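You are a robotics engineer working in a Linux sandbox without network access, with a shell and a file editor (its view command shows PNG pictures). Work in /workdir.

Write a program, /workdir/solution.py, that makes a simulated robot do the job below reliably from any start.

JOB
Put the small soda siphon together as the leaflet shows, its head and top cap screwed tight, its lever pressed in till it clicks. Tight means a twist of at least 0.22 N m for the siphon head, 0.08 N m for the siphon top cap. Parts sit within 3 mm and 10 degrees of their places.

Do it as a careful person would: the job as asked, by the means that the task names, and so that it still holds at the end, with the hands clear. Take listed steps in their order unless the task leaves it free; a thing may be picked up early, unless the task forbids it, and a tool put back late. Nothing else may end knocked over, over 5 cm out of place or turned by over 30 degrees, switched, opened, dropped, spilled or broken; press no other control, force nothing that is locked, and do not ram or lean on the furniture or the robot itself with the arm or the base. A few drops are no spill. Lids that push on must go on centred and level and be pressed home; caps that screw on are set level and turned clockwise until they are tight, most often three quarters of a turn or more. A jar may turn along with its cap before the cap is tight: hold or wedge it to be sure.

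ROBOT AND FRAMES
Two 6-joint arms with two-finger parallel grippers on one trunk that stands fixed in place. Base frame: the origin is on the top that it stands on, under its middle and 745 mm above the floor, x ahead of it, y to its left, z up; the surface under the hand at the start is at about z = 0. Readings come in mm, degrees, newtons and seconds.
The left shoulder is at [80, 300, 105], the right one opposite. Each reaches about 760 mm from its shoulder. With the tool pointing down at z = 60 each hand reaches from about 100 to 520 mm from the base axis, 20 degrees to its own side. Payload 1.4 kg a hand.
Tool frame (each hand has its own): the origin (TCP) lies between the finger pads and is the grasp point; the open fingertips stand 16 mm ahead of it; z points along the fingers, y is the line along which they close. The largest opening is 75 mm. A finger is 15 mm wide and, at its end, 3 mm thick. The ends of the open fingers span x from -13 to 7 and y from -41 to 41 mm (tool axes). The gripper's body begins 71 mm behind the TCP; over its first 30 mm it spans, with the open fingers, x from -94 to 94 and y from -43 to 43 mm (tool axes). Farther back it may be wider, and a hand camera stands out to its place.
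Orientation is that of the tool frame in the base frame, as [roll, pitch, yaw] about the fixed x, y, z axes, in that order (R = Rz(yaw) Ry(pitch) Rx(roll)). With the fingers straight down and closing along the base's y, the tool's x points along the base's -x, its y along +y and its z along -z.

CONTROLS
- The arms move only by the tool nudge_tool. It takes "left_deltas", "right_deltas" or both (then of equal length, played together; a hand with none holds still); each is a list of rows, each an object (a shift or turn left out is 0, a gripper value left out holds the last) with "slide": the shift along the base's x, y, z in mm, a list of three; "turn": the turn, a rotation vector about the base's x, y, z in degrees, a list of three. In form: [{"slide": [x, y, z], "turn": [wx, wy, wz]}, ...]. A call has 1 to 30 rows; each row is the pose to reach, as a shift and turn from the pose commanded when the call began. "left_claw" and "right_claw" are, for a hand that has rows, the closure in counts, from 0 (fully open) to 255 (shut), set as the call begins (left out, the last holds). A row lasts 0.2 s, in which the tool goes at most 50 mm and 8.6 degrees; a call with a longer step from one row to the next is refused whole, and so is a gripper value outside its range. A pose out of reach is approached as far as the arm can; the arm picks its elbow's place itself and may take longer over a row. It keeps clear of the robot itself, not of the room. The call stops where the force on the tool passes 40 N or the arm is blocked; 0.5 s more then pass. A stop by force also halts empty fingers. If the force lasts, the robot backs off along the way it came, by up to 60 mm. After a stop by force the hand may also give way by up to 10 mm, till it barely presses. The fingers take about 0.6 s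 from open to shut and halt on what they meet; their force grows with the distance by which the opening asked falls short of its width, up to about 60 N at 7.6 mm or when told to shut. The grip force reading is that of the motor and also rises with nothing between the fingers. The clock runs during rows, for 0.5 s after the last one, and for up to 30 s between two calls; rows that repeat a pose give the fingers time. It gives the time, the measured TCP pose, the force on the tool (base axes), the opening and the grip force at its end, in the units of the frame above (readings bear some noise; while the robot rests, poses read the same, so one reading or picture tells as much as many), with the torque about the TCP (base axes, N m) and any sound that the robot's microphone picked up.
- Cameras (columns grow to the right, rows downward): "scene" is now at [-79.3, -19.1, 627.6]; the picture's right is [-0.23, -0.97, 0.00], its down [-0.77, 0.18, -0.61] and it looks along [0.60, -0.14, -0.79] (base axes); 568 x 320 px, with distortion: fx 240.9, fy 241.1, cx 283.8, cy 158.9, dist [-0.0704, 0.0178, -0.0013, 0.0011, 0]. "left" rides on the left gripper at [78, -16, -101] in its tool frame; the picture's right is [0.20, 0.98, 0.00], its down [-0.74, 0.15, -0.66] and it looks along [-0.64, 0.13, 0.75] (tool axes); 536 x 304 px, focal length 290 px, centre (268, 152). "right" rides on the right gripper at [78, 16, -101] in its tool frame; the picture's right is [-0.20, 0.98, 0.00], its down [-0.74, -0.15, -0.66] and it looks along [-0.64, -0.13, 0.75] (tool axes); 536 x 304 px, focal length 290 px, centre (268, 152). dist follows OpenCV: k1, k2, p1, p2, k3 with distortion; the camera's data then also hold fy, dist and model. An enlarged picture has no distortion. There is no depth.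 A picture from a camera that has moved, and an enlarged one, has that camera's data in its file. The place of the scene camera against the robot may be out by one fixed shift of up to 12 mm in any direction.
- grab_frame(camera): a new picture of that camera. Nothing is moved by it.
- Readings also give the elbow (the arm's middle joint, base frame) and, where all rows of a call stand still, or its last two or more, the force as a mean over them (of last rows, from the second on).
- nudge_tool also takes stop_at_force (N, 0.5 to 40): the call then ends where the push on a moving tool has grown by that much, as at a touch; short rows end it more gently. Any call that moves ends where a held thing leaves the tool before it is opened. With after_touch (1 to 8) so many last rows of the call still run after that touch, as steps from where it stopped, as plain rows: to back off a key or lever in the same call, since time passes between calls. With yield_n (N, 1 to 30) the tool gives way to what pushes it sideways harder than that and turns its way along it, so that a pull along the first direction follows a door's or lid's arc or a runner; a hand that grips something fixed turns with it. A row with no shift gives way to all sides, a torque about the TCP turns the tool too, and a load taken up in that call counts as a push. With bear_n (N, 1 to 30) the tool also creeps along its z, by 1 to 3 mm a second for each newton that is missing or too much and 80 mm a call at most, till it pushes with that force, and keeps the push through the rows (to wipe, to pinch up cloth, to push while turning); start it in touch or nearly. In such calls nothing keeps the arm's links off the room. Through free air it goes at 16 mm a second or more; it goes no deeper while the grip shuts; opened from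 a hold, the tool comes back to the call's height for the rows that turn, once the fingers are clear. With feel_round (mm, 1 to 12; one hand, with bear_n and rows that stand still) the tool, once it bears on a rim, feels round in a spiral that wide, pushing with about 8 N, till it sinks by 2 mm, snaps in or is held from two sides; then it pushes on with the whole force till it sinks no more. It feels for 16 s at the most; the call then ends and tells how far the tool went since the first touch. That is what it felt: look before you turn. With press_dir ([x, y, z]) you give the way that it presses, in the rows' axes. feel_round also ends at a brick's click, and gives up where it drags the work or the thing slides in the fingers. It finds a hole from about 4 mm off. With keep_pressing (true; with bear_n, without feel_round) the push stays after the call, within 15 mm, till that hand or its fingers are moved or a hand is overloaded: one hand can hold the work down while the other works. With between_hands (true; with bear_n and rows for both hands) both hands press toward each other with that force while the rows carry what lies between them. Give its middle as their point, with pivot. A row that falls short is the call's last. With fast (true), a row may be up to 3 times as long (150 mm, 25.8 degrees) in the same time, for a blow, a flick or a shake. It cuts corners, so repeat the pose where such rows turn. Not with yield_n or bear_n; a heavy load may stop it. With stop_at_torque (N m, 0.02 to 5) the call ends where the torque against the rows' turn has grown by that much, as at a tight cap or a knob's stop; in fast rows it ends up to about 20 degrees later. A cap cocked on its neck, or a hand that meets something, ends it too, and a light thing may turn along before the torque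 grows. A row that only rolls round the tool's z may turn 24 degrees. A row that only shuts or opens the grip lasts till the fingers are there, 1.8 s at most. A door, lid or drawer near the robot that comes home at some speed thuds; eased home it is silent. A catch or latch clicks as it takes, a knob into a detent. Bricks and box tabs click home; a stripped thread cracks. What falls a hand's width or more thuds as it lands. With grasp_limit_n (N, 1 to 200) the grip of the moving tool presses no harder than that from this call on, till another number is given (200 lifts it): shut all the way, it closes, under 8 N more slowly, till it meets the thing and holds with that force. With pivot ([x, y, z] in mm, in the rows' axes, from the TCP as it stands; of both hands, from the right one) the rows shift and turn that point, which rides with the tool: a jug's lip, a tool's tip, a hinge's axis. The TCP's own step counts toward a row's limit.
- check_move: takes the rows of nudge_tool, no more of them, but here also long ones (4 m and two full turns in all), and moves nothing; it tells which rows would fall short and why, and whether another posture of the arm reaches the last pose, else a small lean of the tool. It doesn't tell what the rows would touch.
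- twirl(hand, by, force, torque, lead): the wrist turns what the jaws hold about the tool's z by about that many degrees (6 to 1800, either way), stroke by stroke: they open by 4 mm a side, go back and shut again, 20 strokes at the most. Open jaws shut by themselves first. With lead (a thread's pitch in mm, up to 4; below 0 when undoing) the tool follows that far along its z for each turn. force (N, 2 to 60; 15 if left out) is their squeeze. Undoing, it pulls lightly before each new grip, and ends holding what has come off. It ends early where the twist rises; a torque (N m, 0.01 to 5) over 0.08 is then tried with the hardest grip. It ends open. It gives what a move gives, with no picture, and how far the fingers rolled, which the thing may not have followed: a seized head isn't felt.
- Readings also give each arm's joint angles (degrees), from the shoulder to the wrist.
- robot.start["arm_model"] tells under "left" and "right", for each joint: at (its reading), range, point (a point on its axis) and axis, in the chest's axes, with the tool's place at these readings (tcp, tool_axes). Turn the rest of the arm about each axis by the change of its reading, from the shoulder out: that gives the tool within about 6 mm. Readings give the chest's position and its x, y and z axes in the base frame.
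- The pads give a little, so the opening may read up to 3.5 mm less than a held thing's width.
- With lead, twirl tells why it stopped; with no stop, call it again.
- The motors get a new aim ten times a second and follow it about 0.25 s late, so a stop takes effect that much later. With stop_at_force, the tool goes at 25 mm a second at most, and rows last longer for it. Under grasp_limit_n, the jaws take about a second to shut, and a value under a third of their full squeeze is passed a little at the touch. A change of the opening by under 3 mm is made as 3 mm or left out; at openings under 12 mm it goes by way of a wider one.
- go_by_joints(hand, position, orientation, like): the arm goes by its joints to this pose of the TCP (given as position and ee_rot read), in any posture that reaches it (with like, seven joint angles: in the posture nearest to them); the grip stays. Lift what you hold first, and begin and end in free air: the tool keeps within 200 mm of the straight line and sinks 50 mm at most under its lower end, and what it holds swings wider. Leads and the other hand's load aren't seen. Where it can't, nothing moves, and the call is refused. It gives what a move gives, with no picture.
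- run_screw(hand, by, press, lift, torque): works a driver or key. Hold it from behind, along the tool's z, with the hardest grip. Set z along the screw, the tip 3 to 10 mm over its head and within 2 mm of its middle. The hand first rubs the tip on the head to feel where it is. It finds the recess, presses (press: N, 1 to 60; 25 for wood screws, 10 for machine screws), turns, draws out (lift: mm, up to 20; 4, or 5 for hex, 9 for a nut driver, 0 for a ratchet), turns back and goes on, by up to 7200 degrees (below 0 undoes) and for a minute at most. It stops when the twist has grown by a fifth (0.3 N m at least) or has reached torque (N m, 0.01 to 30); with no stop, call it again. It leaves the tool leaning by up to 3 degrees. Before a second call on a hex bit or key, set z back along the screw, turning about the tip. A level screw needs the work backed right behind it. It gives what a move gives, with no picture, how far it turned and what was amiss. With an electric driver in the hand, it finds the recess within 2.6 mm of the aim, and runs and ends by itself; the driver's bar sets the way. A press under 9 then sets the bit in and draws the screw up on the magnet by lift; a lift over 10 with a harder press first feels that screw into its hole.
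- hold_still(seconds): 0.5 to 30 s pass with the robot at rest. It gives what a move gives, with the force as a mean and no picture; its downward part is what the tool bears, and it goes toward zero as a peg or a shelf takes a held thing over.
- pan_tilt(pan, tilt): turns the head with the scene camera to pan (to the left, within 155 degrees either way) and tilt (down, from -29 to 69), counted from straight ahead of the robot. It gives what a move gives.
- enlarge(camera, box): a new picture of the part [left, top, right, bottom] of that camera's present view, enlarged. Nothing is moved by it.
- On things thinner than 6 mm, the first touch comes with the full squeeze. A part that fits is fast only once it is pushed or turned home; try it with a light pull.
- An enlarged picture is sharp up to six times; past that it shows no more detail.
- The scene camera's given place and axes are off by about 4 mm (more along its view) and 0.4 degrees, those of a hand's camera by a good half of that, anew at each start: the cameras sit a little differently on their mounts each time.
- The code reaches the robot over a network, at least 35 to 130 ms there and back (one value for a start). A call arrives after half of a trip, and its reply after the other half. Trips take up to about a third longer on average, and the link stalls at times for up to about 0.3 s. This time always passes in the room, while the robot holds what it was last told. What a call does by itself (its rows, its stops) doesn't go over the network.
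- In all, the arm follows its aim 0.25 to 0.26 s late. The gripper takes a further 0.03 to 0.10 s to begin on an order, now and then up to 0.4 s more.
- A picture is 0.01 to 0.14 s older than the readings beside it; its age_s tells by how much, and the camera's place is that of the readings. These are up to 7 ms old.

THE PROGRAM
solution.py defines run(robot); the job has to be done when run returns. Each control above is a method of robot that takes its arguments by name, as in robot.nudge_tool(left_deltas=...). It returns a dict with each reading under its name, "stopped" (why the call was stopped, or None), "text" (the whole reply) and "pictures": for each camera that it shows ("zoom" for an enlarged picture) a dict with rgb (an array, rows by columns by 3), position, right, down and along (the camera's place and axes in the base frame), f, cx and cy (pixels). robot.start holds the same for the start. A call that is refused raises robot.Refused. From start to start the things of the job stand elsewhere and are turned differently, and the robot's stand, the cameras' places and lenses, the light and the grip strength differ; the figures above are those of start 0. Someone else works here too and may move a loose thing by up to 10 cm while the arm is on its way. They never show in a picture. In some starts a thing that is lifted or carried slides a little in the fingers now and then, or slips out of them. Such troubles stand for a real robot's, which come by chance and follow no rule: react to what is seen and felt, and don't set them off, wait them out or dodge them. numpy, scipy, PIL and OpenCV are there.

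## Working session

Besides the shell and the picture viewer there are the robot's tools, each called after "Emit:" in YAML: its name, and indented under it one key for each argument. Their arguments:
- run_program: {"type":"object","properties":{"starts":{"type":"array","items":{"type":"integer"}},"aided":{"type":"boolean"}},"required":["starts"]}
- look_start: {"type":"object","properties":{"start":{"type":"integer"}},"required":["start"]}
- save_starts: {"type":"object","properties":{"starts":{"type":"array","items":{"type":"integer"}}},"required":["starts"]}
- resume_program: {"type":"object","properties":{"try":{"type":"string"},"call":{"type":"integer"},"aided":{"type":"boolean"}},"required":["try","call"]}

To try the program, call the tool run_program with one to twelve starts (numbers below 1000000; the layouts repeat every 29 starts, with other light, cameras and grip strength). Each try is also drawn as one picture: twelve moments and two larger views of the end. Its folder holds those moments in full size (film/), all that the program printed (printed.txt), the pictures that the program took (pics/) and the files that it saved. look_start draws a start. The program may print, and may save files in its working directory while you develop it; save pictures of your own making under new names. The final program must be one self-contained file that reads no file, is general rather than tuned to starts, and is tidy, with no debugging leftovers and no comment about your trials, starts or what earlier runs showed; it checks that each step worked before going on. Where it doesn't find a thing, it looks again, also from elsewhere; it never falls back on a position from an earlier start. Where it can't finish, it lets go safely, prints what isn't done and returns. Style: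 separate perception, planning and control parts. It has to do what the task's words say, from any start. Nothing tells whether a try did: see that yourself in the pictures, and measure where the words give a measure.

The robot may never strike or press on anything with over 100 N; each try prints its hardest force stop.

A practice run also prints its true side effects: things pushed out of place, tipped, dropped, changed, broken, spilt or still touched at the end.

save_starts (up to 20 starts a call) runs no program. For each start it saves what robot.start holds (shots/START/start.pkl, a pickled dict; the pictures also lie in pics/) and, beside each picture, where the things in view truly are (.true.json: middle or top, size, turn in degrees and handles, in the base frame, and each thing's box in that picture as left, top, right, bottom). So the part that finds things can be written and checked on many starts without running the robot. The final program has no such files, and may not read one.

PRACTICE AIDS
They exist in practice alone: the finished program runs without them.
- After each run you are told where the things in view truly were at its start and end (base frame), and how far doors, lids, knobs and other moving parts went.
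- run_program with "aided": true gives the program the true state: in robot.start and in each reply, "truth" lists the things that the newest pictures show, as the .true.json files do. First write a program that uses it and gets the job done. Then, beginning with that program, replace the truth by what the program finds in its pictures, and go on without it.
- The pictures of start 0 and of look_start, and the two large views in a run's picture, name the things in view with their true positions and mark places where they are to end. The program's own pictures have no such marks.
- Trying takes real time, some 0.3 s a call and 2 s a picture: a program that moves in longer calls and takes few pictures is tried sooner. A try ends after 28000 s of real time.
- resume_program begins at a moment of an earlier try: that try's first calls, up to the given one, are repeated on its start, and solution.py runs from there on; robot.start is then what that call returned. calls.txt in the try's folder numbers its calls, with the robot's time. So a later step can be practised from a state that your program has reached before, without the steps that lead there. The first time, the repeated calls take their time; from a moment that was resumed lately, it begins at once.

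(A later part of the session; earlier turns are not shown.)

```bash
cd /workdir && cat exp.py && wc -l src/*.py && cat src/p_job.py
```

```text
   205 src/a_geom.py
   191 src/b_shapes.py
   156 src/c_parts.py
   276 src/d_vision.py
   113 src/e_calib.py
   168 src/f_scene.py
   232 src/f_sight.py
   165 src/f_survey.py
   205 src/g_collide.py
   393 src/h_plan.py
   239 src/k_hand.py
   273 src/m_moves.py
   243 src/n_siphon.py
   275 src/p_job.py
    87 src/x_dev.py
  3221 total


# =====================================================================================
# The job
# =====================================================================================

class Job:
    """The steps of the leaflet. Each starts from what is known of the table, so that it can be tried again."""

    TRIES = 8

    def __init__(self, robot):
        self.mover = Mover(robot)
        self.link, self.world, self.hands = self.mover.link, self.mover.world, self.mover.hands
        self.eyes, self.planner, self.survey = self.mover.eyes, self.mover.planner, Survey(self.mover.eyes)
        self.steps = [('look at the table', self.prepare), ('stand the bottle between the arms', self.site_bottle)]
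        for name in ORDER:
            self.steps.append((f'put the {name} in place', functools.partial(self.fit, self.world.things[name])))
            if PARTS[name].pitch:
                self.steps.append((f'screw the {name} tight', functools.partial(self.screw, PARTS[name])))
        self.steps.append(('take the hands clear', self.clear))

    def run(self):
        while self.steps:
            title, step = self.steps[0]
            checkpoint(self, title)
            if not self.persist(step):
                with contextlib.suppress(Trouble):
                    self.clear()
                print('Not done: ' + '; '.join(title for title, _ in self.steps))
                return
            self.steps.pop(0)
            self.mover.tried = []
        print('The siphon is put together.')

    def persist(self, step):
        for attempt in range(self.TRIES):
            try:
                if attempt:
                    self.recover()
                step()
                return True
            except Trouble as trouble:
                print(f'Trouble: {trouble}')
        return False

    # ---- finding things

    def missing(self):
        held = [hand.load for hand in self.hands.values()]
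        return [thing for thing in self.world.things.values() if thing.T is None and thing.name not in self.world.fitted and thing not in held]

    def prepare(self):
        self.world.ground.learn(self.eyes.camera('scene'))
        for hand in self.hands.values():
            self.mover.rise(hand)
            if not self.eyes.measure_mount(hand):
                self.eyes.measure_mount(hand)
        for hand in self.hands.values():
            hand.travel([hand.joints, FOLDED])
        self.link.call('pan_tilt', pan=0, tilt=55)
        self.world.ground.learn(self.eyes.picture('scene'))
        self.survey.find('scene', self.missing(), closely=True)
        for hand in self.hands.values():
            self.take_bearings(hand)
            self.mover.rest(hand)
        self.hunt(list(self.world.things.values()))

    def take_bearings(self, hand):
        """Learn where a hand truly is, by looking at standing things from two sides and from a safe distance."""
        marks = [thing for thing in self.world.loose() if thing.standing and thing.name not in ('tube', 'spring')]
        blind, looks = None, 0
        for least, thing in itertools.product((45, 35), marks):
            point = apply(thing.T, thing.shape.middle)
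            for lookout in self.planner.lookouts(hand, point, (10, 25, 40), (270, 330), 25 if looks else least, blind=blind)[:1]:
                self.mover.go(hand, lookout.plan)
                if self.eyes.sight(hand, thing):
                    blind, looks = heading(point - self.eyes.camera(hand.side).eye), looks + 1
                    near = sorted(marks, key=lambda mark: norm(mark.centre - hand.pose[:3, 3]))
                    list(itertools.islice((mark for mark in near if mark is not thing and self.eyes.glance(hand, mark)), 2))
            if looks == 2:
                return
        if not looks:
            raise Trouble(f'the {hand.side} hand cannot take its bearings')

    def viewpoints(self):
        """Cameras to search with, each brought into place when its turn comes, and whether to search closely."""
        coverage = Coverage(self.survey)
        for camera in ('scene',) + SIDES:
            yield camera, False
        coverage.discount('scene')
        for hand in self.hands.values():
            self.mover.rest(hand)
        yield 'scene', True
        coverage.discount('scene')
        postures = [(hand.side, joints) for hand in self.hands.values() if hand.load is None for joints in self.planner.vantages(hand)]
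        for side, joints in itertools.islice(iter(lambda: coverage.best_view(postures), None), 16):
            coverage.discount(side, joints)
            self.hands[side].open()
            with contextlib.suppress(Trouble):
                self.mover.go(self.hands[side], joints)
            yield side, False

    def make_sure(self, thing):
        """Take a close look at a thing that has been found only dimly. Tells whether its place is known after that."""
        hand = self.mover.look_down_on(thing, self.hands.values()) if thing.T is not None and thing.dim else None
        if hand is not None:
            if thing.tumbled:
                self.survey.find(hand.side, [thing])
            if not self.eyes.sight(hand, thing):
                thing.lose()
        return thing.T is not None

    def hunt(self, things):
        """Search for things from more and more places. Gives those that are still missing."""
        things = [thing for thing in things if not self.make_sure(thing)]
        for camera, closely in self.viewpoints() if things else ():
            self.survey.find(camera, things, closely)
            things = [thing for thing in things if not self.make_sure(thing)]
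            if not things:
                break
        return things

    def check_table(self):
        """Find again whatever has gone from its place."""
        vanished = self.survey.vanished()
        gone = [thing for thing in self.world.loose() if thing.suspect or thing in vanished]
        print('  gone', [thing.name for thing in gone])
        for thing in gone:
            thing.lose()
        self.hunt([thing for thing in self.missing() if thing in gone])

    def recover(self):
        for hand in self.hands.values():
            hand.relax(keep_weight=True)
            if hand.load is not None:
                with contextlib.suppress(Trouble):
                    self.mover.check_load(hand)
        self.check_table()

    def need(self, *things):
        for thing in self.hunt([thing for thing in self.missing() if thing in things]):
            raise Trouble(f'the {thing.name} cannot be found')

    def holder_of(self, thing):
        return next((hand for hand in self.hands.values() if hand.load is thing), None)

    # ---- the steps

    def site_bottle(self):
        bottle = self.world.bottle
        self.set_down_loads()
        self.need(bottle)
        site = self.planner.best_site()
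        print('site', site, self.planner.site)
        if norm(site - self.planner.site) > 1:
            self.mover.carry_bottle(site)

    def set_down_loads(self):
        for hand in self.hands.values():
            if hand.load is not None:
                self.mover.lay_down(hand)

    def fit(self, thing):
        self.need(self.world.bottle)
        if thing.name not in self.world.fitted:
            self.put_in(thing)
        self.check_seat(thing)

    def put_in(self, thing):
        self.need(thing)
        hand = self.holder_of(thing) or self.fetch(thing)
        self.check_table()
        self.need(self.world.bottle)
        matings = self.planner.matings(hand, thing.part, thing.in_hand, [self.mover.find_slot()] if thing.name == 'lever' else None)
        matings = best_first(option._replace(merit=option.merit - wariness(self.mover.tried, hand, option.plan[1])) for option in matings)
        if not matings or matings[0].merit < -2:
            self.set_down_loads()
            self.mover.tried = []
            raise Trouble(f'the {thing.name} cannot be fitted as it is held')
        spin, tool = matings[0].plan
        self.mover.tried.append((hand, tool))
        mating = Mating(self.mover, hand, spin)
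        mating.present()
        mating.insert()
        mating.let_go()

    def check_seat(self, thing):
        """Make sure that a part has stayed where it was put: by seeing it there, or else by finding it nowhere else."""
        guess = self.world.bottle.T @ self.world.fitted[thing.name]
        T = self.mover.find_seated(thing, guess)
        print('seated', thing.name, None if T is None else (T[:3, 3] - guess[:3, 3], np.degrees(T[:2, 2])))
        if T is None:
            self.world.unfit(thing)
            if not self.hunt([thing]) and not thing.dim:
                raise Trouble(f'the {thing.name} has fallen off the siphon')
            self.world.fit(thing, guess)
        elif T[2, 3] > guess[2, 3] + 2.8:
            raise Trouble(f'the {thing.name} sits too high')
        elif thing.part.pitch:
            self.world.fit(thing, T)

    def fetch(self, thing):
        """Pick a part up, after whatever it takes to make that possible. Gives the hand."""
        def merit(spins):
            return max([option.merit for option in self.planner.picks(thing, spins)], default=-99)

        for _ in range(4):
            doubt = 3 * len(self.mover.tried)
            direct = merit(None) - doubt
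            if direct < 30 and any(option.merit > direct + 45 for option in self.planner.resettings(thing)):
                self.mover.reset(thing)
            if self.planner.picks(thing) and (direct > -15 or merit(None) - doubt > direct):
                break
            if any(option.merit > doubt - 25 for option in self.planner.grips(thing, fitting=False)) and not self.planner.picks(thing):
                self.mover.turn_over(thing)
            else:
                self.mover.drag(thing)
                self.make_sure(thing)
            self.need(thing)
        if thing.name == 'lever':
            slot, turns = self.mover.find_slot(), np.arange(0, 360, 10)
            merits = np.array([merit([slot - turn]) for turn in turns])
            steady = ndimage.minimum_filter1d(merits, 3, mode='wrap') - turns / 60
            print('lever merits', merits.round())
            if merits[0] < steady.max() - 4:
                self.turn_siphon(turns[np.argmax(steady)])
                self.mover.find_slot()
        return self.mover.pick(thing, lambda: self.planner.picks(thing, [slot_heading(self.world)] if thing.name == 'lever' else None))[0]

    def turn_siphon(self, angle):
        """Turn the whole siphon clockwise by its tight head."""
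        head = PARTS['head']
        yaws, hand = max(((self.planner.sweeps(hand, head)[0], hand) for hand in self.hands.values()), key=lambda way: len(way[0]))
        if len(yaws) < 6:
            raise Trouble('no hand can turn the siphon')
        spare = max(0, len(yaws) - 23) // 2
        goal = slot_heading(self.world) - angle
        with Turning(self.mover, hand, head, yaws[spare], yaws[-1 - spare]) as turning:
            for _ in range(10):
                turning.wind_back()
                self.mover.confirm(hand, self.world.bottle)
                left = (slot_heading(self.world) - goal + 20) % 360 - 20
                if left < 5:
                    return
                turning.stroke(min(left, turning.first - turning.last))

    def screw(self, part):
        self.need(self.world.bottle)
        ways = self.planner.screwings(part)
        if not ways:
            raise Trouble(f'there is no way to screw the {part.name} on')
        _, hand, (hold, first, last) = ways[0]
        holder, thing = self.mover.partner(hand), self.world.things[part.name]
        with self.mover.holding(holder, hold), Turning(self.mover, hand, part, first, last, holder) as turning:
            firm = turning.tighten()
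        if part.name == 'head':
            self.mover.find_slot()
        T = self.mover.find_seated(thing, self.world.bottle.T @ self.world.fitted[part.name])
        if T is None:
            raise Trouble(f'the {part.name} cannot be seen on the siphon')
        print('screwed', T[:3, 3], heading(T[:3, 0]))
        self.world.fit(thing, T)
        if not firm or T[2, 3] > part.seat + 2.2:
            raise Trouble(f'the {part.name} is not tight')
        self.world.fit(thing, pose(rotation=T[:3, :3]))

    def clear(self):
        self.set_down_loads()
        for hand in self.hands.values():
            self.mover.rest(hand)


def run(robot):
    Job(robot).run()
```

```bash
cd /workdir && cat src/m_moves.py
```

```text
# =====================================================================================
# Control: moving through the room, picking up and putting down
# =====================================================================================

class Mover:
    """The two arms at work among the things. Each of its moves leaves the hands in free air, also where it fails."""

    def __init__(self, robot):
        self.link = Link(robot)
        self.world = World()
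        self.calibration = Calibration()
        self.hands = {side: Hand(self.link, self.calibration.models[side]) for side in SIDES}
        self.eyes = Eyes(self.link, self.hands, self.calibration, self.world)
        self.planner = Planner(self.world, self.hands)
        self.tried, self.held_at = [], None

    def partner(self, hand):
        return self.hands[other(hand.side)]

    @staticmethod
    def rise(hand, height=285.0):
        """Straight up from whatever is between the fingers, leaning no more than the wrist needs."""
        start, lean, poses = hand.pose, 0.0, []
        axis = direction(heading(start[:3, 3] - ARM_BASE[hand.side]) - 90)
        for z in np.arange(start[2, 3] + 5, height, 5.0):
            while True:
                T = pose((*start[:2, 3], z), rot(axis * lean) @ start[:3, :3])
                if joint_margin(hand.side, hand.model.joints_for(T)) > 3 or lean > 60:
                    break
                lean += 0.5
            poses.append(T)
        if poses:
            hand.require(hand.sweep(poses, speed=25.0))

    def drive(self, hand, goal):
        """Take an arm to a posture on a free path, if there is one. Tells whether there was."""
        space = self.planner.space(hand, busy=self.partner(hand).arm_balls())
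        gaps = space.gaps(goal)[0]
        for margin in (22.0, 9.0) if gaps[-2] > -3 and gaps.min() > -9 else ():
            path = plan_path(space, hand.joints, goal, margin)
            if path is not None:
                hand.travel(path)
                return True
        return False

    def go(self, hand, goal):
        """Take an arm to a posture. An idle partner makes way."""
        partner, there = self.partner(hand), hand.arm_balls(goal)
        crowded = (Balls(partner.arm_balls()).distance(there[:, :3]) - there[:, 3]).min() < 55
        if crowded and partner.idle or not self.drive(hand, goal):
            if partner.idle:
                self.rest(partner, there)
            if not self.drive(hand, goal):
                raise Trouble(f'there is no free path for the {hand.side} arm')

    def rest(self, hand, shun=None):
        goal = self.planner.rests(hand, shun)
        if np.abs(goal - hand.joints).max() > 4 and not self.drive(hand, goal):
            raise Trouble(f'the {hand.side} arm cannot get out of the way')

    def confirm(self, hand, thing, reach=None):
        if not self.eyes.sight(hand, thing, reach):
            thing.suspect = True
            raise Trouble(f'the {thing.name} is not where it was')

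    def round_siphon(self, height):
        """The cameras that may show the siphon at a height: first all as they stand, then each hand's from lookouts."""
        yield SIDES + ('scene',)
        point, blind = self.planner.site + EZ * height, None
        for hand in list(self.hands.values()) * 2:
            busy = self.partner(hand).arm_balls()
            for lookout in self.planner.lookouts(hand, point, (25, 35, 45), (190, 220), 12, busy, blind)[:1] if hand.idle else ():
                hand.open()
                self.go(hand, lookout.plan)
                blind = heading(point - self.eyes.camera(hand.side).eye)
                yield (hand.side,)

    def find_seated(self, thing, guess):
        """The pose of a part that should sit on the siphon, seen from as many lookouts as it takes; or None."""
        poses = (self.eyes.seated(thing, cameras[:2], guess) for cameras in self.round_siphon(max(guess[2, 3], 170) - 5))
        return next((T for T in poses if T is not None), None)

    def find_slot(self):
        """The heading of the slot for the lever. If that is in doubt, it is seen from as many lookouts as it takes."""
        if not self.world.bottle.oriented:
            for hand in self.hands.values():
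                if hand.load is not None:
                    self.rest(hand)
            if not any(map(self.eyes.find_spout, self.round_siphon(205))):
                self.world.bottle.suspect = True
                raise Trouble('the spout cannot be seen')
        return slot_heading(self.world)

    def look_down_on(self, thing, hands):
        """Bring the camera of a free hand over a thing, where its known height tells how far away it is. Gives the hand, or None."""
        point = apply(thing.T, thing.shape.middle)
        lookouts = [option for hand in hands if hand.load is None for option in self.planner.lookouts(hand, point, (0, 12, 24, 33), (210, 260), 25)]
        for _, hand, joints in best_first(lookouts)[:1]:
            hand.open()
            self.go(hand, joints)
            if thing.name == 'tube' and self.world.things['stand'].T is not None:
                self.eyes.glance(hand, self.world.things['stand'])
            return hand
        return None

    def approach(self, thing, choose):
        """Bring a hand before the best of some grasps, and choose anew by what it sees from there. Gives the hand and the grasp."""
        def standoff(option):
            return backed(thing.T @ option.plan.tool, option.plan.part.standoff)

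        hand, earlier = self.look_down_on(thing, [option.hand for option in choose()[:1]]), list(self.tried)
        if hand is not None:
            self.confirm(hand, thing)
        for visit in range(4):
            options = best_first(option._replace(merit=option.merit - wariness(earlier, option.hand, standoff(option))) for option in choose())
            if not options:
                break
            for option in options if visit else ():
                if option.hand is hand and option.merit > options[0].merit - 6 and np.all(np.less(gap(hand.pose, standoff(option)), (28, 20))):
                    return hand, option.plan
            merit, hand, grasp = options[0]
            print('approach', thing.name, hand.side, len(options), f'merit {merit:.0f} lean {grasp.lean}', hand.model.joints_for(thing.T @ grasp.tool))
            self.tried.append((hand, standoff(options[0])))
            hand.open(grasp.part.opening)
            self.go(hand, hand.joints_for(standoff(options[0])))
            self.confirm(hand, thing)
            reach = Balls(moved_balls(thing.T @ grasp.tool, hand.balls()))
            for neighbour in self.world.loose():
                balls = self.world.balls_of(neighbour)
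                if 2 < neighbour.doubt and (reach.distance(balls[:, :3]) - balls[:, 3]).min() < neighbour.doubt + 2:
                    self.eyes.glance(hand, neighbour)
        thing.suspect = thing.dim
        raise Trouble(f'there is no way to grip the {thing.name}')

    def pick(self, thing, choose):
        """Pick a thing up from the table by one of the grasps that choose offers. Gives the hand and the grasp."""
        hand, grasp = self.approach(thing, choose)
        part = grasp.part
        hand.open(part.opening)
        try:
            hand.line(backed(thing.T @ grasp.tool, part.standoff - 26))
            self.confirm(hand, thing, 5)
            hand.reach(thing.T @ grasp.tool, part.depth, across=0.7, rise=0.7, speed=8)
            state(hand, 'at grasp')
            self.grip(hand, thing, part)
        except Trouble:
            thing.suspect, thing.landmark = True, None
            hand.open(part.opening)
            hand.line(backed(hand.pose, part.standoff))
            raise
        hand.line(shifted(hand.pose, EZ * part.lift), speed=8)
        state(hand, 'lifted')
        self.check_load(hand)
        return hand, grasp

    @staticmethod
    def grip(hand, thing, part):
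        in_hand = inv(hand.pose) @ thing.T
        if part.name == 'seal':
            hand.pinch(part.width - 3.5)
            in_hand = in_hand @ pose(rotation=rot_z(heading(in_hand[1, :3]) - 90))
            thing.shape = Squashed(thing.body.shape, (hand.opening + 1.8) / part.width)
        elif not part.width - 5 < hand.close(part.squeeze) < part.width + 3:
            state(hand, 'bad grip')
            raise Trouble(f'the grip on the {thing.name} failed')
        thing.in_hand = shifted(in_hand, -EY * apply(in_hand, part.grip)[1])
        thing.T = thing.landmark = thing.scene_ray = None
        hand.load, hand.width = thing, hand.opening
        hand.exert(part.weight, apply(thing.in_hand, thing.body.centre))

    def check_load(self, hand):
        """See how a hand holds its load now. If that is gone, the hand opens."""
        thing = hand.load
        held = hand.opening > hand.width - min(4.0, hand.width / 2)
        seen = held and (self.eyes.inspect(hand) or self.eyes.inspect(hand, 14.0))
        if not held or not seen and thing.name == 'seal':
            hand.open(thing.part.opening)
            thing.lose()
            raise Trouble(f'the {thing.name} has left the hand')
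        return seen

    def put_down(self, hand, part, T):
        """Set the load down at a pose on the table, from a little above it. If that is no resting pose, it has to be found anew."""
        thing = hand.load
        self.check_load(hand)
        hand.reach(shifted(T, 5 * EZ) @ inv(thing.in_hand), across=2.0, speed=8)
        hand.line(shifted(T, -2.5 * EZ) @ inv(thing.in_hand), speed=5, keep_lag=True)
        state(hand, 'put down')
        hand.relax()
        thing.place(settled(thing.body, hand.pose @ thing.in_hand), 4.0)
        thing.shape = thing.body.shape
        hand.open(part.opening)
        hand.line(backed(hand.pose, part.standoff))
        if gap(T, settled(thing.body, T))[1] > 5:
            thing.lose()
        else:
            self.confirm(hand, thing)

    def carry_bottle(self, site):
        hand, grasp = self.pick(self.world.bottle, lambda: self.planner.carries(site))
        if self.partner(hand).idle:
            self.rest(self.partner(hand), hand.arm_balls(np.array([hand.joints_for(T @ grasp.tool) for T in grasp.sequel])))
        route = [T @ inv(hand.load.in_hand) for T in grasp.sequel]
        hand.line(route[0])
        hand.require(hand.sweep([blend(a, b, t) for a, b in zip(route, route[1:]) for t in (0.25, 0.5, 0.75, 1)], speed=20, turn=5))
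        self.put_down(hand, grasp.part, pose(site, rot_z(heading(grasp.sequel[-1][:3, 0]))))

    def reset(self, thing):
        """Lay a thing down elsewhere, turned so that it can be picked for fitting."""
        hand, grasp = self.pick(thing, lambda: self.planner.resettings(thing))
        self.go(hand, hand.joints_for(shifted(grasp.sequel @ grasp.tool, EZ * grasp.part.lift)))
        self.put_down(hand, grasp.part, grasp.sequel)

    def turn_over(self, thing):
        hand, grasp = self.pick(thing, lambda: self.planner.turnovers(thing))
        self.lay_down(hand, grasp.part)

    def drag(self, thing):
        """Move a thing over the table with the tips of the shut fingers. It has to be found anew after that."""
        hand, grasp = self.approach(thing, lambda: self.planner.drags(thing))
        start = thing.T @ grasp.tool
        try:
            hand.line(backed(start, 25))
            hand.reach(start, (0, 0, 14), across=1.5, speed=8)
            hand.line(shifted(start, grasp.sequel), speed=5)
        finally:
            thing.place(shifted(thing.T, 0.9 * (hand.pose - start)[:3, 3] * (1, 1, 0)), 15.0)
            thing.landmark, thing.dim, thing.tumbled = None, True, True
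            hand.line(backed(shifted(hand.pose, -0.08 * grasp.sequel), 50))

    def lay_down(self, hand, part=None):
        """Get rid of a hand's load, gently."""
        part = part or hand.load.part
        for _, _, T in self.planner.riddances(hand)[:3]:
            if self.drive(hand, hand.joints_for(shifted(T, EZ * part.lift) @ inv(hand.load.in_hand))):
                return self.put_down(hand, part, T)
        raise Trouble(f'there is no place to lay the {part.name} down')

    @contextlib.contextmanager
    def holding(self, hand, hold):
        """Hold the bottle by its body meanwhile."""
        bottle, hold = self.world.bottle, shifted(hold, -self.planner.site)
        hand.open()
        self.go(hand, hand.joints_for(backed(shifted(hold, self.planner.site), 60)))
        self.confirm(hand, bottle)
        try:
            hand.line(backed(shifted(hold, self.planner.site), 45))
            hand.reach(shifted(hold, self.planner.site), speed=8)
            if abs(hand.close(40) - bottle.part.width + 1) > 5:
                raise Trouble('the grip on the bottle failed')
            hand.relax()
            state(hand, 'holding')
            bottle.landmark = None
            self.take_hold(hand)
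            try:
                yield
            finally:
                hand.relax()
                self.follow_hold(hand)
        finally:
            bottle.landmark, bottle.doubt = None, 4.0
            hand.open()
            hand.line(backed(hand.pose, 60))

    def take_hold(self, hand):
        """Take down which point of a hand that holds the bottle is on the bottle's axis."""
        self.held_at = apply(inv(hand.pose), self.planner.site + EZ * hand.pose[2, 3])

    def follow_hold(self, hand):
        """A holding arm gives way. Take down where it has the bottle now."""
        self.world.bottle.T = pose(apply(hand.pose, self.held_at) * (1, 1, 0), self.world.bottle.T[:3, :3])
```

```bash
cd /workdir && cat src/h_plan.py
```

```text
# =====================================================================================
# Planning: grasps, postures and places
# =====================================================================================

TABLE = Planes([0, 0, 1, 0])
Option = collections.namedtuple('Option', 'merit hand plan')
Grasp = collections.namedtuple('Grasp', 'part tool lean dislike sequel', defaults=[None])


def best_first(options):
    return sorted(options, key=lambda option: -option.merit)


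def wariness(tried, hand, T):
    """How much less a tool pose is worth because a hand has been tried near it before."""
    return 7 * sum(hand is earlier and np.all(np.less(gap(T, there), (40, 25))) for earlier, there in tried)


def grasp_pose(part, spin, lean):
    """The tool's pose in a part's frame."""
    rotation = hand_rotation(spin, lean)
    return pose(part.grip - rotation @ part.depth, rotation)


def fitting_grasps(thing):
    """Grasps by which a thing can be taken as it lies, and fitted. At a negative lean the hand's camera cannot watch that."""
    part, up = thing.part, thing.T[2, :3]
    if part.name == 'lever':
        spins = [(0, 0), (180, 0)]
    elif thing.standing:
        spins = [(spin - heading(thing.T[:3, 0]), 0) for spin in range(0, 360, 15)]
    else:
        spins = [(heading(up) + side + roll, abs(roll) / 3) for side in (0, 180) for roll in (0, 10, -10, 20, -20)]
    if thing.standing:
        leans = [(lean, 1.5 * k) for k, lean in enumerate(part.leans)]
    else:
        leans = [(lean, abs(lean - 65) / 10) for lean in range(min(part.leans), 110, 8)]
    leans += [(-lean, dislike + (6 if part.name in ('bottle', 'tube') else 25)) for lean, dislike in leans]
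    found = [Grasp(part, grasp_pose(part, spin, lean), lean, dislike + more) for spin, more in spins for lean, dislike in leans]
    return [grasp for grasp in found if up @ grasp.tool[:3, 2] < -0.2]


def shifting_grasps(thing):
    """Grasps, spare ones too, by which a thing can at least be moved. Tilted ones reach into narrow places."""
    inward = thing.T[:3, :3].T
    along = inward[0 if thing.name == 'lever' else 2]
    rolls = (0,) if thing.name == 'lever' or abs(along[2]) > 0.98 else (0, 10, -10, 20, -20)
    ways, found = [thing.part] + [way for way in SPARE_GRIPS if way.name == thing.name], []
    for way, yaw, roll in itertools.product(ways, range(0, 360, 15), rolls):
        turn = inward @ rot(along * roll) @ rot_z(heading(along) + yaw)
        if np.all(np.abs(turn[:, 1]) <= np.add(way.slant, 1e-6)):
            slopes = [(lean, 0) for lean in range(-72, 73, 8)]
            slopes += list(itertools.product(range(-36, 37, 8), (10, -10))) if len(rolls) == 1 and way is not thing.part else []
            for lean, tilt in slopes:
                R = turn @ rot_x(tilt) @ hand_rotation(0, lean)
                if angle_between(R[:, 2], -EZ) <= way.steepest:
                    place = way.grip - R @ way.depth + inward[:, 2] * way.opening * abs(tilt) / 130
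                    found.append(Grasp(way, pose(place, R), lean, abs(roll) / 3 + abs(tilt) + 2 * (way is not thing.part)))
    return found


def dragging_grasps(thing, course):
    """Poses from which the shut fingers, tips at the table, push or draw a thing along a heading."""
    part, found = Part(thing.name, 0, (0, 0, 0), (0, 0, 0), 0, opening=3.0), []
    fingers, own = hand_balls('left', part.opening), Balls(moved_balls(thing.T, thing.body.balls))
    for side, lean, tilt in itertools.product((90, -90), (-32, -24, -12, 0, 15, 30, 45), (-20, 0, 12, 24, 34)):
        T = pose(thing.centre * (1, 1, 0), rot(direction(course + 90) * tilt) @ hand_rotation(course + side, lean))
        T = shifted(T, -T[:3, :3] @ (0, 0, 14))
        balls = moved_balls(T, fingers)
        rise, backs = 2.0 - np.min(balls[:, 2] - balls[:, 3]), np.arange(10.0, 70, 2)
        room = own.distance(balls[:, :3] + rise * EZ - backs[:, None, None] * direction(course)) - balls[:, 3]
        for k in np.flatnonzero(room.min(1) > 3)[:1] if rise < 9 else ():
            tool, touch = shifted(T, rise * EZ - backs[k] * direction(course)), balls[np.argmin(room[k]), 2] + rise
            found.append(Grasp(part, inv(thing.T) @ tool, lean, abs(tilt + 5) / 4 + abs(lean) / 15 + touch / 2, direction(course) * 55))
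    return found


def backed(T, distance):
    """A tool pose drawn back from what it grips, along its fingers and, near the table, a little upward."""
    return shifted(T, distance * unit((0.4 if T[2, 3] < 125 else 0.0) * EZ - T[:3, 2]))


def tipped(hand, rest, tilt):
    """A resting pose of a hand's load, tilted to make the fingers steeper, and just clear of the table; or None if it hangs high."""
    if not tilt:
        return rest
    thing = hand.load
    T = pose(rotation=rot(tilt * unit(cross((rest @ inv(thing.in_hand))[:3, 2], -EZ)))) @ rest
    load, tool = moved_balls(T, thing.body.balls), moved_balls(T @ inv(thing.in_hand), hand_balls(hand.side, thing.part.opening))
    low, lowest = np.min(load[:, 2] - load[:, 3]), np.min(tool[:, 2] - tool[:, 3])
    return shifted(T, EZ * (4 - min(low, lowest))) if low - lowest < 22 else None


def swung(centre, A, B, t):
    """A pose between two others, on the way round an arm's base."""
    swing = heading(B[:3, 3] - centre) - heading(A[:3, 3] - centre)
    return turned(blend(A, turned(B, rot_z(-swing), centre), t), rot_z(t * swing), centre)


def slot_heading(world):
    return heading(world.bottle.T[:3, 0]) + 180


def in_reach(space, choices, least=4.0):
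    """Those of some (tag, poses) that the arm can reach, as (tag, first posture, joint margin, gap to each obstacle)."""
    kept, margin = [], functools.partial(joint_margin, space.model.side)
    for tag, poses in choices:
        joints = list(itertools.takewhile(lambda q: margin(q) >= least, map(space.model.joints_for, poses)))
        if len(joints) == len(poses):
            kept.append((tag, joints))
    if not kept:
        return []
    gaps = np.split(space.gaps(np.vstack([joints for _, joints in kept])), np.cumsum([len(joints) for _, joints in kept]))
    return [(tag, joints[0], min(map(margin, joints)), each.min(0)) for (tag, joints), each in zip(kept, gaps)]


def longest_run(values, free):
    labels, count = ndimage.label(free)
    return values[labels == 1 + np.argmax(np.bincount(labels)[1:])] if count else values[:0]


class Planner:
    """Chooses postures that the arms can reach and that keep clear of everything known."""

    def __init__(self, world, hands):
        self.world, self.hands = world, hands

    @property
    def site(self):
        return self.world.bottle.T[:3, 3] * (1, 1, 0)

    def space(self, hand, opening=None, ignore=(), busy=None):
        """What a hand, as it is or empty at an opening, must keep clear of: first the table, last any busy balls."""
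        world = self.world
        obstacles = [(TABLE, 0), (world.ground, 8), (BASE_COLUMN[other(hand.side)], 5), (BASE_BLOCK[other(hand.side)], 23)]
        obstacles += [(solid, 10) for solid in TRUNK] + [(Planes(wall), 12) for wall in world.ground.walls]
        obstacles += [(Balls(balls), margin) for balls, margin in world.obstacles(ignore)]
        if busy is not None:
            obstacles.append((Balls(busy), 8))
        return Space(hand.model, hand.balls() if opening is None else hand_balls(hand.side, opening), obstacles)

    def at_siphon(self, hand, part, opening):
        """The space of a hand that works on top of the siphon."""
        space = self.space(hand, opening, ('bottle', part.name))
        space.obstacles.append((Column(self.site, 35, 135), 0))
        return space

    def matings(self, hand, part, in_hand, spins=None):
        """Ways to bring a held part down on the siphon. The plan is the heading of the part's x and the tool's pose."""
        tools = [(spin, pose(self.site + part.release * EZ, rot_z(spin)) @ inv(in_hand))
                 for spin in (np.arange(0, 360, 10) + heading(in_hand[2, :3]) if spins is None else spins)]
        choices = [((spin, tool), [tool, shifted(tool, EZ * (part.gates[0] - part.release + 14)), backed(tool, 35)]) for spin, tool in tools]
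        found = []
        for (spin, tool), _, margin, gaps in in_reach(self.at_siphon(hand, part, part.opening), choices):
            aside = abs(wrap(heading(tool[:3, 2] - tool[:3, 0]) - heading(tool[:3, 3] - ARM_BASE[hand.side])))
            if gaps.min() > 4:
                found.append(Option(min(margin, 15) + min(gaps.min(), 20) / 2 - aside / 30, hand, (spin, tool)))
        return list(itertools.dropwhile(lambda option: not self.posts(hand, part, option.plan[1]), best_first(found)))

    def posts(self, hand, part, tool, blind=None):
        """Lookouts from which the other hand can watch a hand bring a part down till its tool is at a pose."""
        joints = np.array([hand.model.joints_for(shifted(tool, EZ * z)) for z in np.linspace(0, part.gates[0] - part.release + 14, 4)])
        centres, radii = arm_balls(hand.model, joints, hand_balls(hand.side, part.width))
        busy = np.c_[centres.reshape(-1, 3), np.tile(radii, len(centres))]
        watcher, point = self.hands[other(hand.side)], self.site + EZ * (part.gates[0] + 3)
        return (self.lookouts(watcher, point, (30, 45, 60), (185, 215), 10, busy, blind)
                or self.lookouts(watcher, point, (30, 45, 60), (260,), 10, busy, blind))

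    def grips(self, thing, fitting=True):
        """Ways to pick a thing up from where it lies. The plan is a grasp."""
        found, candidates = [], (fitting_grasps if fitting else shifting_grasps)(thing)
        for hand, part in itertools.product(self.hands.values(), {grasp.part: None for grasp in candidates}):
            tools = [(grasp, thing.T @ grasp.tool) for grasp in candidates if grasp.part is part]
            choices = [(grasp, [T, backed(T, 25), backed(T, part.standoff), shifted(T, EZ * part.lift)]) for grasp, T in tools]
            for grasp, joints, margin, gaps in in_reach(self.space(hand, part.opening, (thing.name,)), choices):
                room = gaps[1:].min()
                if gaps[0] > -2.5 and room > -6:
                    merit = min(margin, 15) + np.interp(room, (-6, 1, 12, 30), (-25, 1, 14.4, 18)) + np.interp(gaps[0], (-2.5, -1, 1), (-12, -1, 1))
                    strain = abs(joints[5]) / 40 + max(0.0, outreach(hand.side, joints) - 560) / 15
                    found.append(Option(merit - grasp.dislike - strain, hand, grasp))
        return best_first(found)

    def picks(self, thing, spins=None):
        """The grips with which a thing can also be fitted, at any of some headings."""
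        found, onward = [], {}
        for merit, hand, grasp in self.grips(thing):
            key = hand.side, grasp.lean, spins and round(grasp.tool[0, 2], 2)
            if key not in onward:
                onward[key] = self.matings(hand, thing.part, inv(grasp.tool), spins)
            if onward[key]:
                found.append(Option(merit + onward[key][0].merit / 2, hand, grasp))
        return best_first(found)

    def room_at(self, thing, points):
        """The distance from some points to the table's edge or to anything but one thing."""
        others = Balls(np.vstack([ROBOT_BALLS] + [self.world.balls_of(one) for one in self.world.loose() if one is not thing]))
        return np.minimum(others.distance(points), self.world.ground.lookup(self.world.ground.inset, points) - 10)

    def free_places(self, thing):
        """Points of the table between the arms, each with the room that a thing has there."""
        points = np.array([(x, y, 0) for x in range(200, 461, 20) for y in range(-200, 201, 20)], float)
        return points, self.room_at(thing, points + 15 * EZ)

    def put_downs(self, hand, grasp, poses):
        """Those of some poses on the table at which a hand can let go of what it has grasped."""
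        part = grasp.part
        choices = [(T, [T @ grasp.tool, backed(T @ grasp.tool, part.standoff), shifted(T @ grasp.tool, EZ * part.lift)]) for T in poses]
        return best_first(Option(min(margin, 15) + min(gaps[1:].min(), 20) / 2, hand, T) for T, _, margin, gaps
                          in in_reach(self.space(hand, part.opening, (part.name,)), choices) if gaps[0] > -1.5 and gaps[1:].min() > 5)

    def riddances(self, hand):
        """Poses at which a hand can let go of its load: handy ones on the table, or else ones from which it topples into these."""
        thing = hand.load
        body, grasp = thing.body, Grasp(thing.part, inv(thing.in_hand), 0, 0)
        points, room = self.free_places(thing)
        order = np.argsort(np.linalg.norm(points - (290, 0, 0), axis=1) / 5 - np.minimum(room, 130))
        for tilt, rest in itertools.product(range(0, 100, 10), body.handy):
            rolls = range(0, 360, 30) if body.round and abs(rest[2, 2]) < 0.99 else (0,)
            poses = [tipped(hand, rest @ pose(rotation=rot_z(roll)), tilt) for roll in rolls]
            poses = [pose(rotation=rot_z(yaw)) @ T for T in poses if T is not None for yaw in range(0, 360, 20)]
            for place in points[order[:60:6]]:
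                placed = [shifted(T, (place - apply(T, body.centre)) * (1, 1, 0)) for T in poses]
                placed = [T for T in placed if self.room_at(thing, apply(T, body.balls[:, :3])).min() > 25]
                found = self.put_downs(hand, grasp, placed)
                if found:
                    return found
        return []

    def turnovers(self, thing):
        """Grips with which a thing can be turned over, the farther the better."""
        return best_first(option._replace(merit=option.merit - angle_between(option.plan.tool[:3, 2], -EZ) / 2 - (option.plan.lean < 0) * 3)
                          for option in self.grips(thing, fitting=False))

    def drags(self, thing):
        """Ways to move a thing that cannot be gripped to where it has more room. The grasp's sequel is the hand's stroke."""
        def ease(move):
            world = self.world.supposing(thing.name, shifted(thing.T, move))
            grips, point = Planner(world, self.hands).grips(world.things[thing.name], fitting=False), thing.centre + move
            room = min(self.room_at(thing, point[None])[0], 90) - max(380, min(norm(point - base) for base in ARM_BASE.values())) / 2
            return room / 3 + (min(grips[0].merit, 25) if grips else -25)

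        found, now = [], ease(np.zeros(3))
        for course in range(0, 360, 15):
            clear = self.room_at(thing, thing.centre + np.outer((25, 50), direction(course))).min() > min(thing.body.radius, self.room_at(thing, thing.centre[None])[0] - 5)
            gain = ease(50 * direction(course)) - now if clear else 0
            grasps = dragging_grasps(thing, course) if gain > 4 else []
            choices = [(grasp, [T, backed(T, 25), backed(T, 50), shifted(T, grasp.sequel / 2), shifted(T, grasp.sequel), backed(shifted(T, grasp.sequel), 50)])
                       for grasp, T in ((grasp, thing.T @ grasp.tool) for grasp in grasps)]
            for hand in self.hands.values():
                found += [Option(gain / 2 + min(margin, 10) + min(gaps[1:].min(), 12) * 1.5 - grasp.dislike, hand, grasp)
                          for grasp, _, margin, gaps in in_reach(self.space(hand, 3.0, (thing.name,)), choices) if gaps[1:].min() > -2]
        return best_first(found)

    def resettings(self, thing):
        """Grips with which a thing can be set down elsewhere, to be picked better. The grasp's sequel is its new pose."""
        points, room = self.free_places(thing)
        order = np.argsort(np.linalg.norm(points - (300, 0, 0), axis=1) / 5 - np.minimum(room, 130))
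        places = [points[order[0]]] + [points[k] for k in order[:100] if norm(points[k] - points[order[0]]) > 120][:1]
        grips = self.grips(thing, fitting=False)
        grips = [grip for hand in self.hands.values() for grip in [one for one in grips if one.hand is hand][:4]]
        found = []
        for place, turn in itertools.product(places, range(0, 360, 30)):
            T = shifted(turned(thing.T, rot_z(turn), thing.centre), (place - thing.centre) * (1, 1, 0))
            ways = [(grip, way) for grip in grips for way in self.put_downs(grip.hand, grip.plan, [T])]
            world = self.world.supposing(thing.name, T)
            for after in Planner(world, self.hands).picks(world.things[thing.name])[:1] if ways else []:
                found += [Option(grip.merit + way.merit / 2 + after.merit, grip.hand, grip.plan._replace(sequel=T)) for grip, way in ways]
        return best_first(found)

    def carries(self, site):
        """Grips with which the bottle can be carried low to a site. The grasp's sequel is the list of its poses on the way."""
        bottle, found, beside = self.world.bottle, [], unit(cross(EZ, site - self.site))
        for merit, hand, grasp in self.grips(bottle)[:24]:
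            space, base = self.space(hand, 66, ('bottle',)), ARM_BASE[hand.side]
            space.hand = np.vstack([space.hand, moved_balls(inv(grasp.tool), self.world.own_balls(bottle))])
            needed = np.minimum(space.gaps(hand.model.joints_for(bottle.T @ grasp.tool))[0] - 2, 8)
            swing = heading(site - base) - heading(self.site - base)
            turns = swing + np.array(sorted(range(-90, 91, 15), key=abs))
            ends = self.put_downs(hand, grasp, [pose(site, rot_z(turn) @ bottle.T[:3, :3]) for turn in turns])
            for height, bow, end in itertools.product((bottle.part.lift, 65), (0, 50, -50, 100, -100), ends[:3]):
                route = [shifted(swung(base, bottle.T, end.plan, t), 4 * t * (1 - t) * bow * beside + height * EZ)
                         for t in np.linspace(0, 1, 3 + int((norm(site - self.site) + abs(swing) + abs(bow)) / 25))]
                if any(np.all(gaps > needed) for *_, gaps in in_reach(space, [(None, [T @ grasp.tool for T in route])])):
                    found.append(Option(merit + end.merit / 2 - height / 8 - abs(bow) / 50, hand, grasp._replace(sequel=route)))
                    break
            if len(found) >= 6:
                break
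        return best_first(found)

    def prospects(self, site):
        """How well the rest of the job would go with the bottle at a site."""
        world = self.world.supposing('bottle', pose(site, self.world.bottle.T[:3, :3]))
        planner, merits = Planner(world, self.hands), []
        for name in ORDER:
            thing = world.things[name]
            if name not in world.fitted and thing.T is not None:
                options = planner.picks(thing)
                merit = options[0].merit if options else -20
                if merit < 18:
                    merit = max([merit] + [min(18, option.merit) for option in planner.grips(thing, fitting=False)[:1]])
                merits.append(merit)
                thing.T = None
            if name == 'head':
                merits += [option.merit for option in planner.screwings(thing.part)[:1]] or [-40]
        return float(np.minimum(merits, 30).sum() - 30 * len(merits) - max(0.0, norm(site - (310, 0, 0)) - 100) / 8)

    def best_site(self):
        """The place for the bottle at which the job should go best. It may be the present one."""
        best = self.prospects(self.site) + 4, self.site
        for site in self.sites()[:10]:
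            if best[0] > -3:
                break
            merit = self.prospects(site)
            if merit > best[0] and self.carries(site):
                best = merit, site
        return best[1]

    def sites(self):
        """Places for the bottle between the two arms, the likeliest first."""
        points, room = self.free_places(self.world.bottle)
        merits = np.minimum(room, 120) - np.hypot(points[:, 0] - 310, 1.3 * points[:, 1]) / 2 - np.linalg.norm(points - self.site, axis=1) / 20
        found = []
        for k in np.argsort(-merits):
            if room[k] > 50 and all(norm(points[k] - site) > 35 for site in found):
                found.append(points[k])
        return found

    def turning_pose(self, part, height, yaw):
        return pose(self.site + height * EZ) @ grasp_pose(part, yaw, 45)

    def sweeps(self, hand, part):
        """The headings, in clockwise order, at which a hand can grip a part on the siphon to turn it, and its postures there."""
        yaws = heading(self.site - ARM_BASE[hand.side]) + np.arange(110, -111, -5)
        choices = [(k, [self.turning_pose(part, part.seat, yaw), backed(self.turning_pose(part, part.release, yaw), 35)]) for k, yaw in enumerate(yaws)]
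        free, postures = np.zeros(len(yaws), bool), np.zeros((len(yaws), 6))
        for k, joints, _, gaps in in_reach(self.at_siphon(hand, part, part.opening), choices, 6.0):
            free[k], postures[k] = gaps.min() > 8, joints
        run = longest_run(np.arange(len(yaws)), free)
        return yaws[run], postures[run]

    def screwings(self, part):
        """Ways for one hand to turn a part while the other holds the bottle. The plan is the holder's pose and the headings."""
        found = []
        for hand in self.hands.values():
            holder = self.hands[other(hand.side)]
            yaws, postures = self.sweeps(hand, part)
            if len(yaws) < 8:
                continue
            centres, radii = arm_balls(hand.model, postures, hand_balls(hand.side, part.opening))
            holds = [pose(self.site + 114 * EZ - R @ (0, 0, 9), R) for R in (hand_rotation(yaw, 85) for yaw in range(-180, 180, 10))]
            for hold, joints, margin, gaps in in_reach(self.space(holder, 75, ('bottle', part.name)), [(T, [T, backed(T, 28), backed(T, 60)]) for T in holds]):
                if gaps[0] > 0 and gaps[1:].min() > 3:
                    arm = arm_balls(holder.model, joints, hand_balls(holder.side, 75))
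                    run = longest_run(yaws, (Balls(np.c_[arm[0][0], arm[1]]).distance(centres) - radii).min(1) > 10)
                    if len(run) >= 8:
                        spare = max(0, len(run) - 23) // 2
                        merit = min(len(run), 25) * 0.6 + min(margin, 15) * 0.6 + min(gaps[1:].min(), 16) / 2
                        found.append(Option(merit, hand, (hold, run[spare], run[-1 - spare])))
        return best_first(found)

    def rests(self, hand, shun=None):
        """A posture out of the way, also of some balls to be shunned."""
        outward = 1 if hand.side == 'left' else -1
        postures = np.array([(outward * swing, *rest) for swing in (0, 25, 50, 80, -20) for rest in TUCKED[:3]], float)
        clearance = self.space(hand, busy=shun).gaps(postures)[:, :-1].min(1)
        return postures[np.argmax(np.minimum(clearance, 45) - 0.7 * np.arange(len(postures)))]

    def vantages(self, hand):
        """Free postures all round an arm's base from which its camera looks down on the table."""
        bends = itertools.product((-25, -10, 5, 25), (60, 85, 105, 118, 128), (83,), (-25, 0, 25), range(-90, 91, 45))
        bends = [bend for bend in bends if 115 < forward(hand.side, (0, *bend))[2, 3] < 330]
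        postures = np.array([(swing, *bend) for bend in bends for swing in range(-140, 141, 20)], float)
        gaps = self.space(hand, 75).gaps(postures)
        return postures[(gaps[:, :-1].min(1) > 25) & (gaps[:, -1] > 5)]

    def lookouts(self, hand, point, leans, distances, least, busy=None, blind=None):
        """Postures from which a hand's camera sees a point past a busy arm and, if one is given, across a blind direction."""
        choices = []
        for yaw, lean, distance in itertools.product(range(-180, 180, 15), leans, distances):
            rotation, sight = hand_rotation(yaw, lean), hand_rotation(yaw, lean + 24)[:, 2]
            choices.append(((yaw, lean, distance, sight), [pose(point - distance * sight - rotation @ (78, 0, -101), rotation)]))
        screens = [self.world.balls_of(thing) for thing in self.world.loose() if norm((thing.centre - point)[:2]) > 30]
        screen = Balls(np.vstack([ROBOT_BALLS] + screens + ([] if busy is None else [busy])))
        found = []
        for (yaw, lean, distance, sight), joints, margin, gaps in in_reach(self.space(hand, 75, busy=busy), choices):
            if gaps[:-1].min() > least and gaps[-1] > 5:
                clear = screen.distance(point - np.linspace(25, distance, 14)[:, None] * sight).min()
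                across = 0 if blind is None else 30 * abs(math.sin(math.radians(yaw - blind)))
                merit = across + min(gaps[:-1].min() - least, 20) / 3 + min(margin, 10) / 2 + min(clear, 12)
                found.append(Option(merit - distance / 15 - abs(lean - np.mean(leans)) / 10 - abs(joints[5]) / 40, hand, joints))
        return best_first(found)
```

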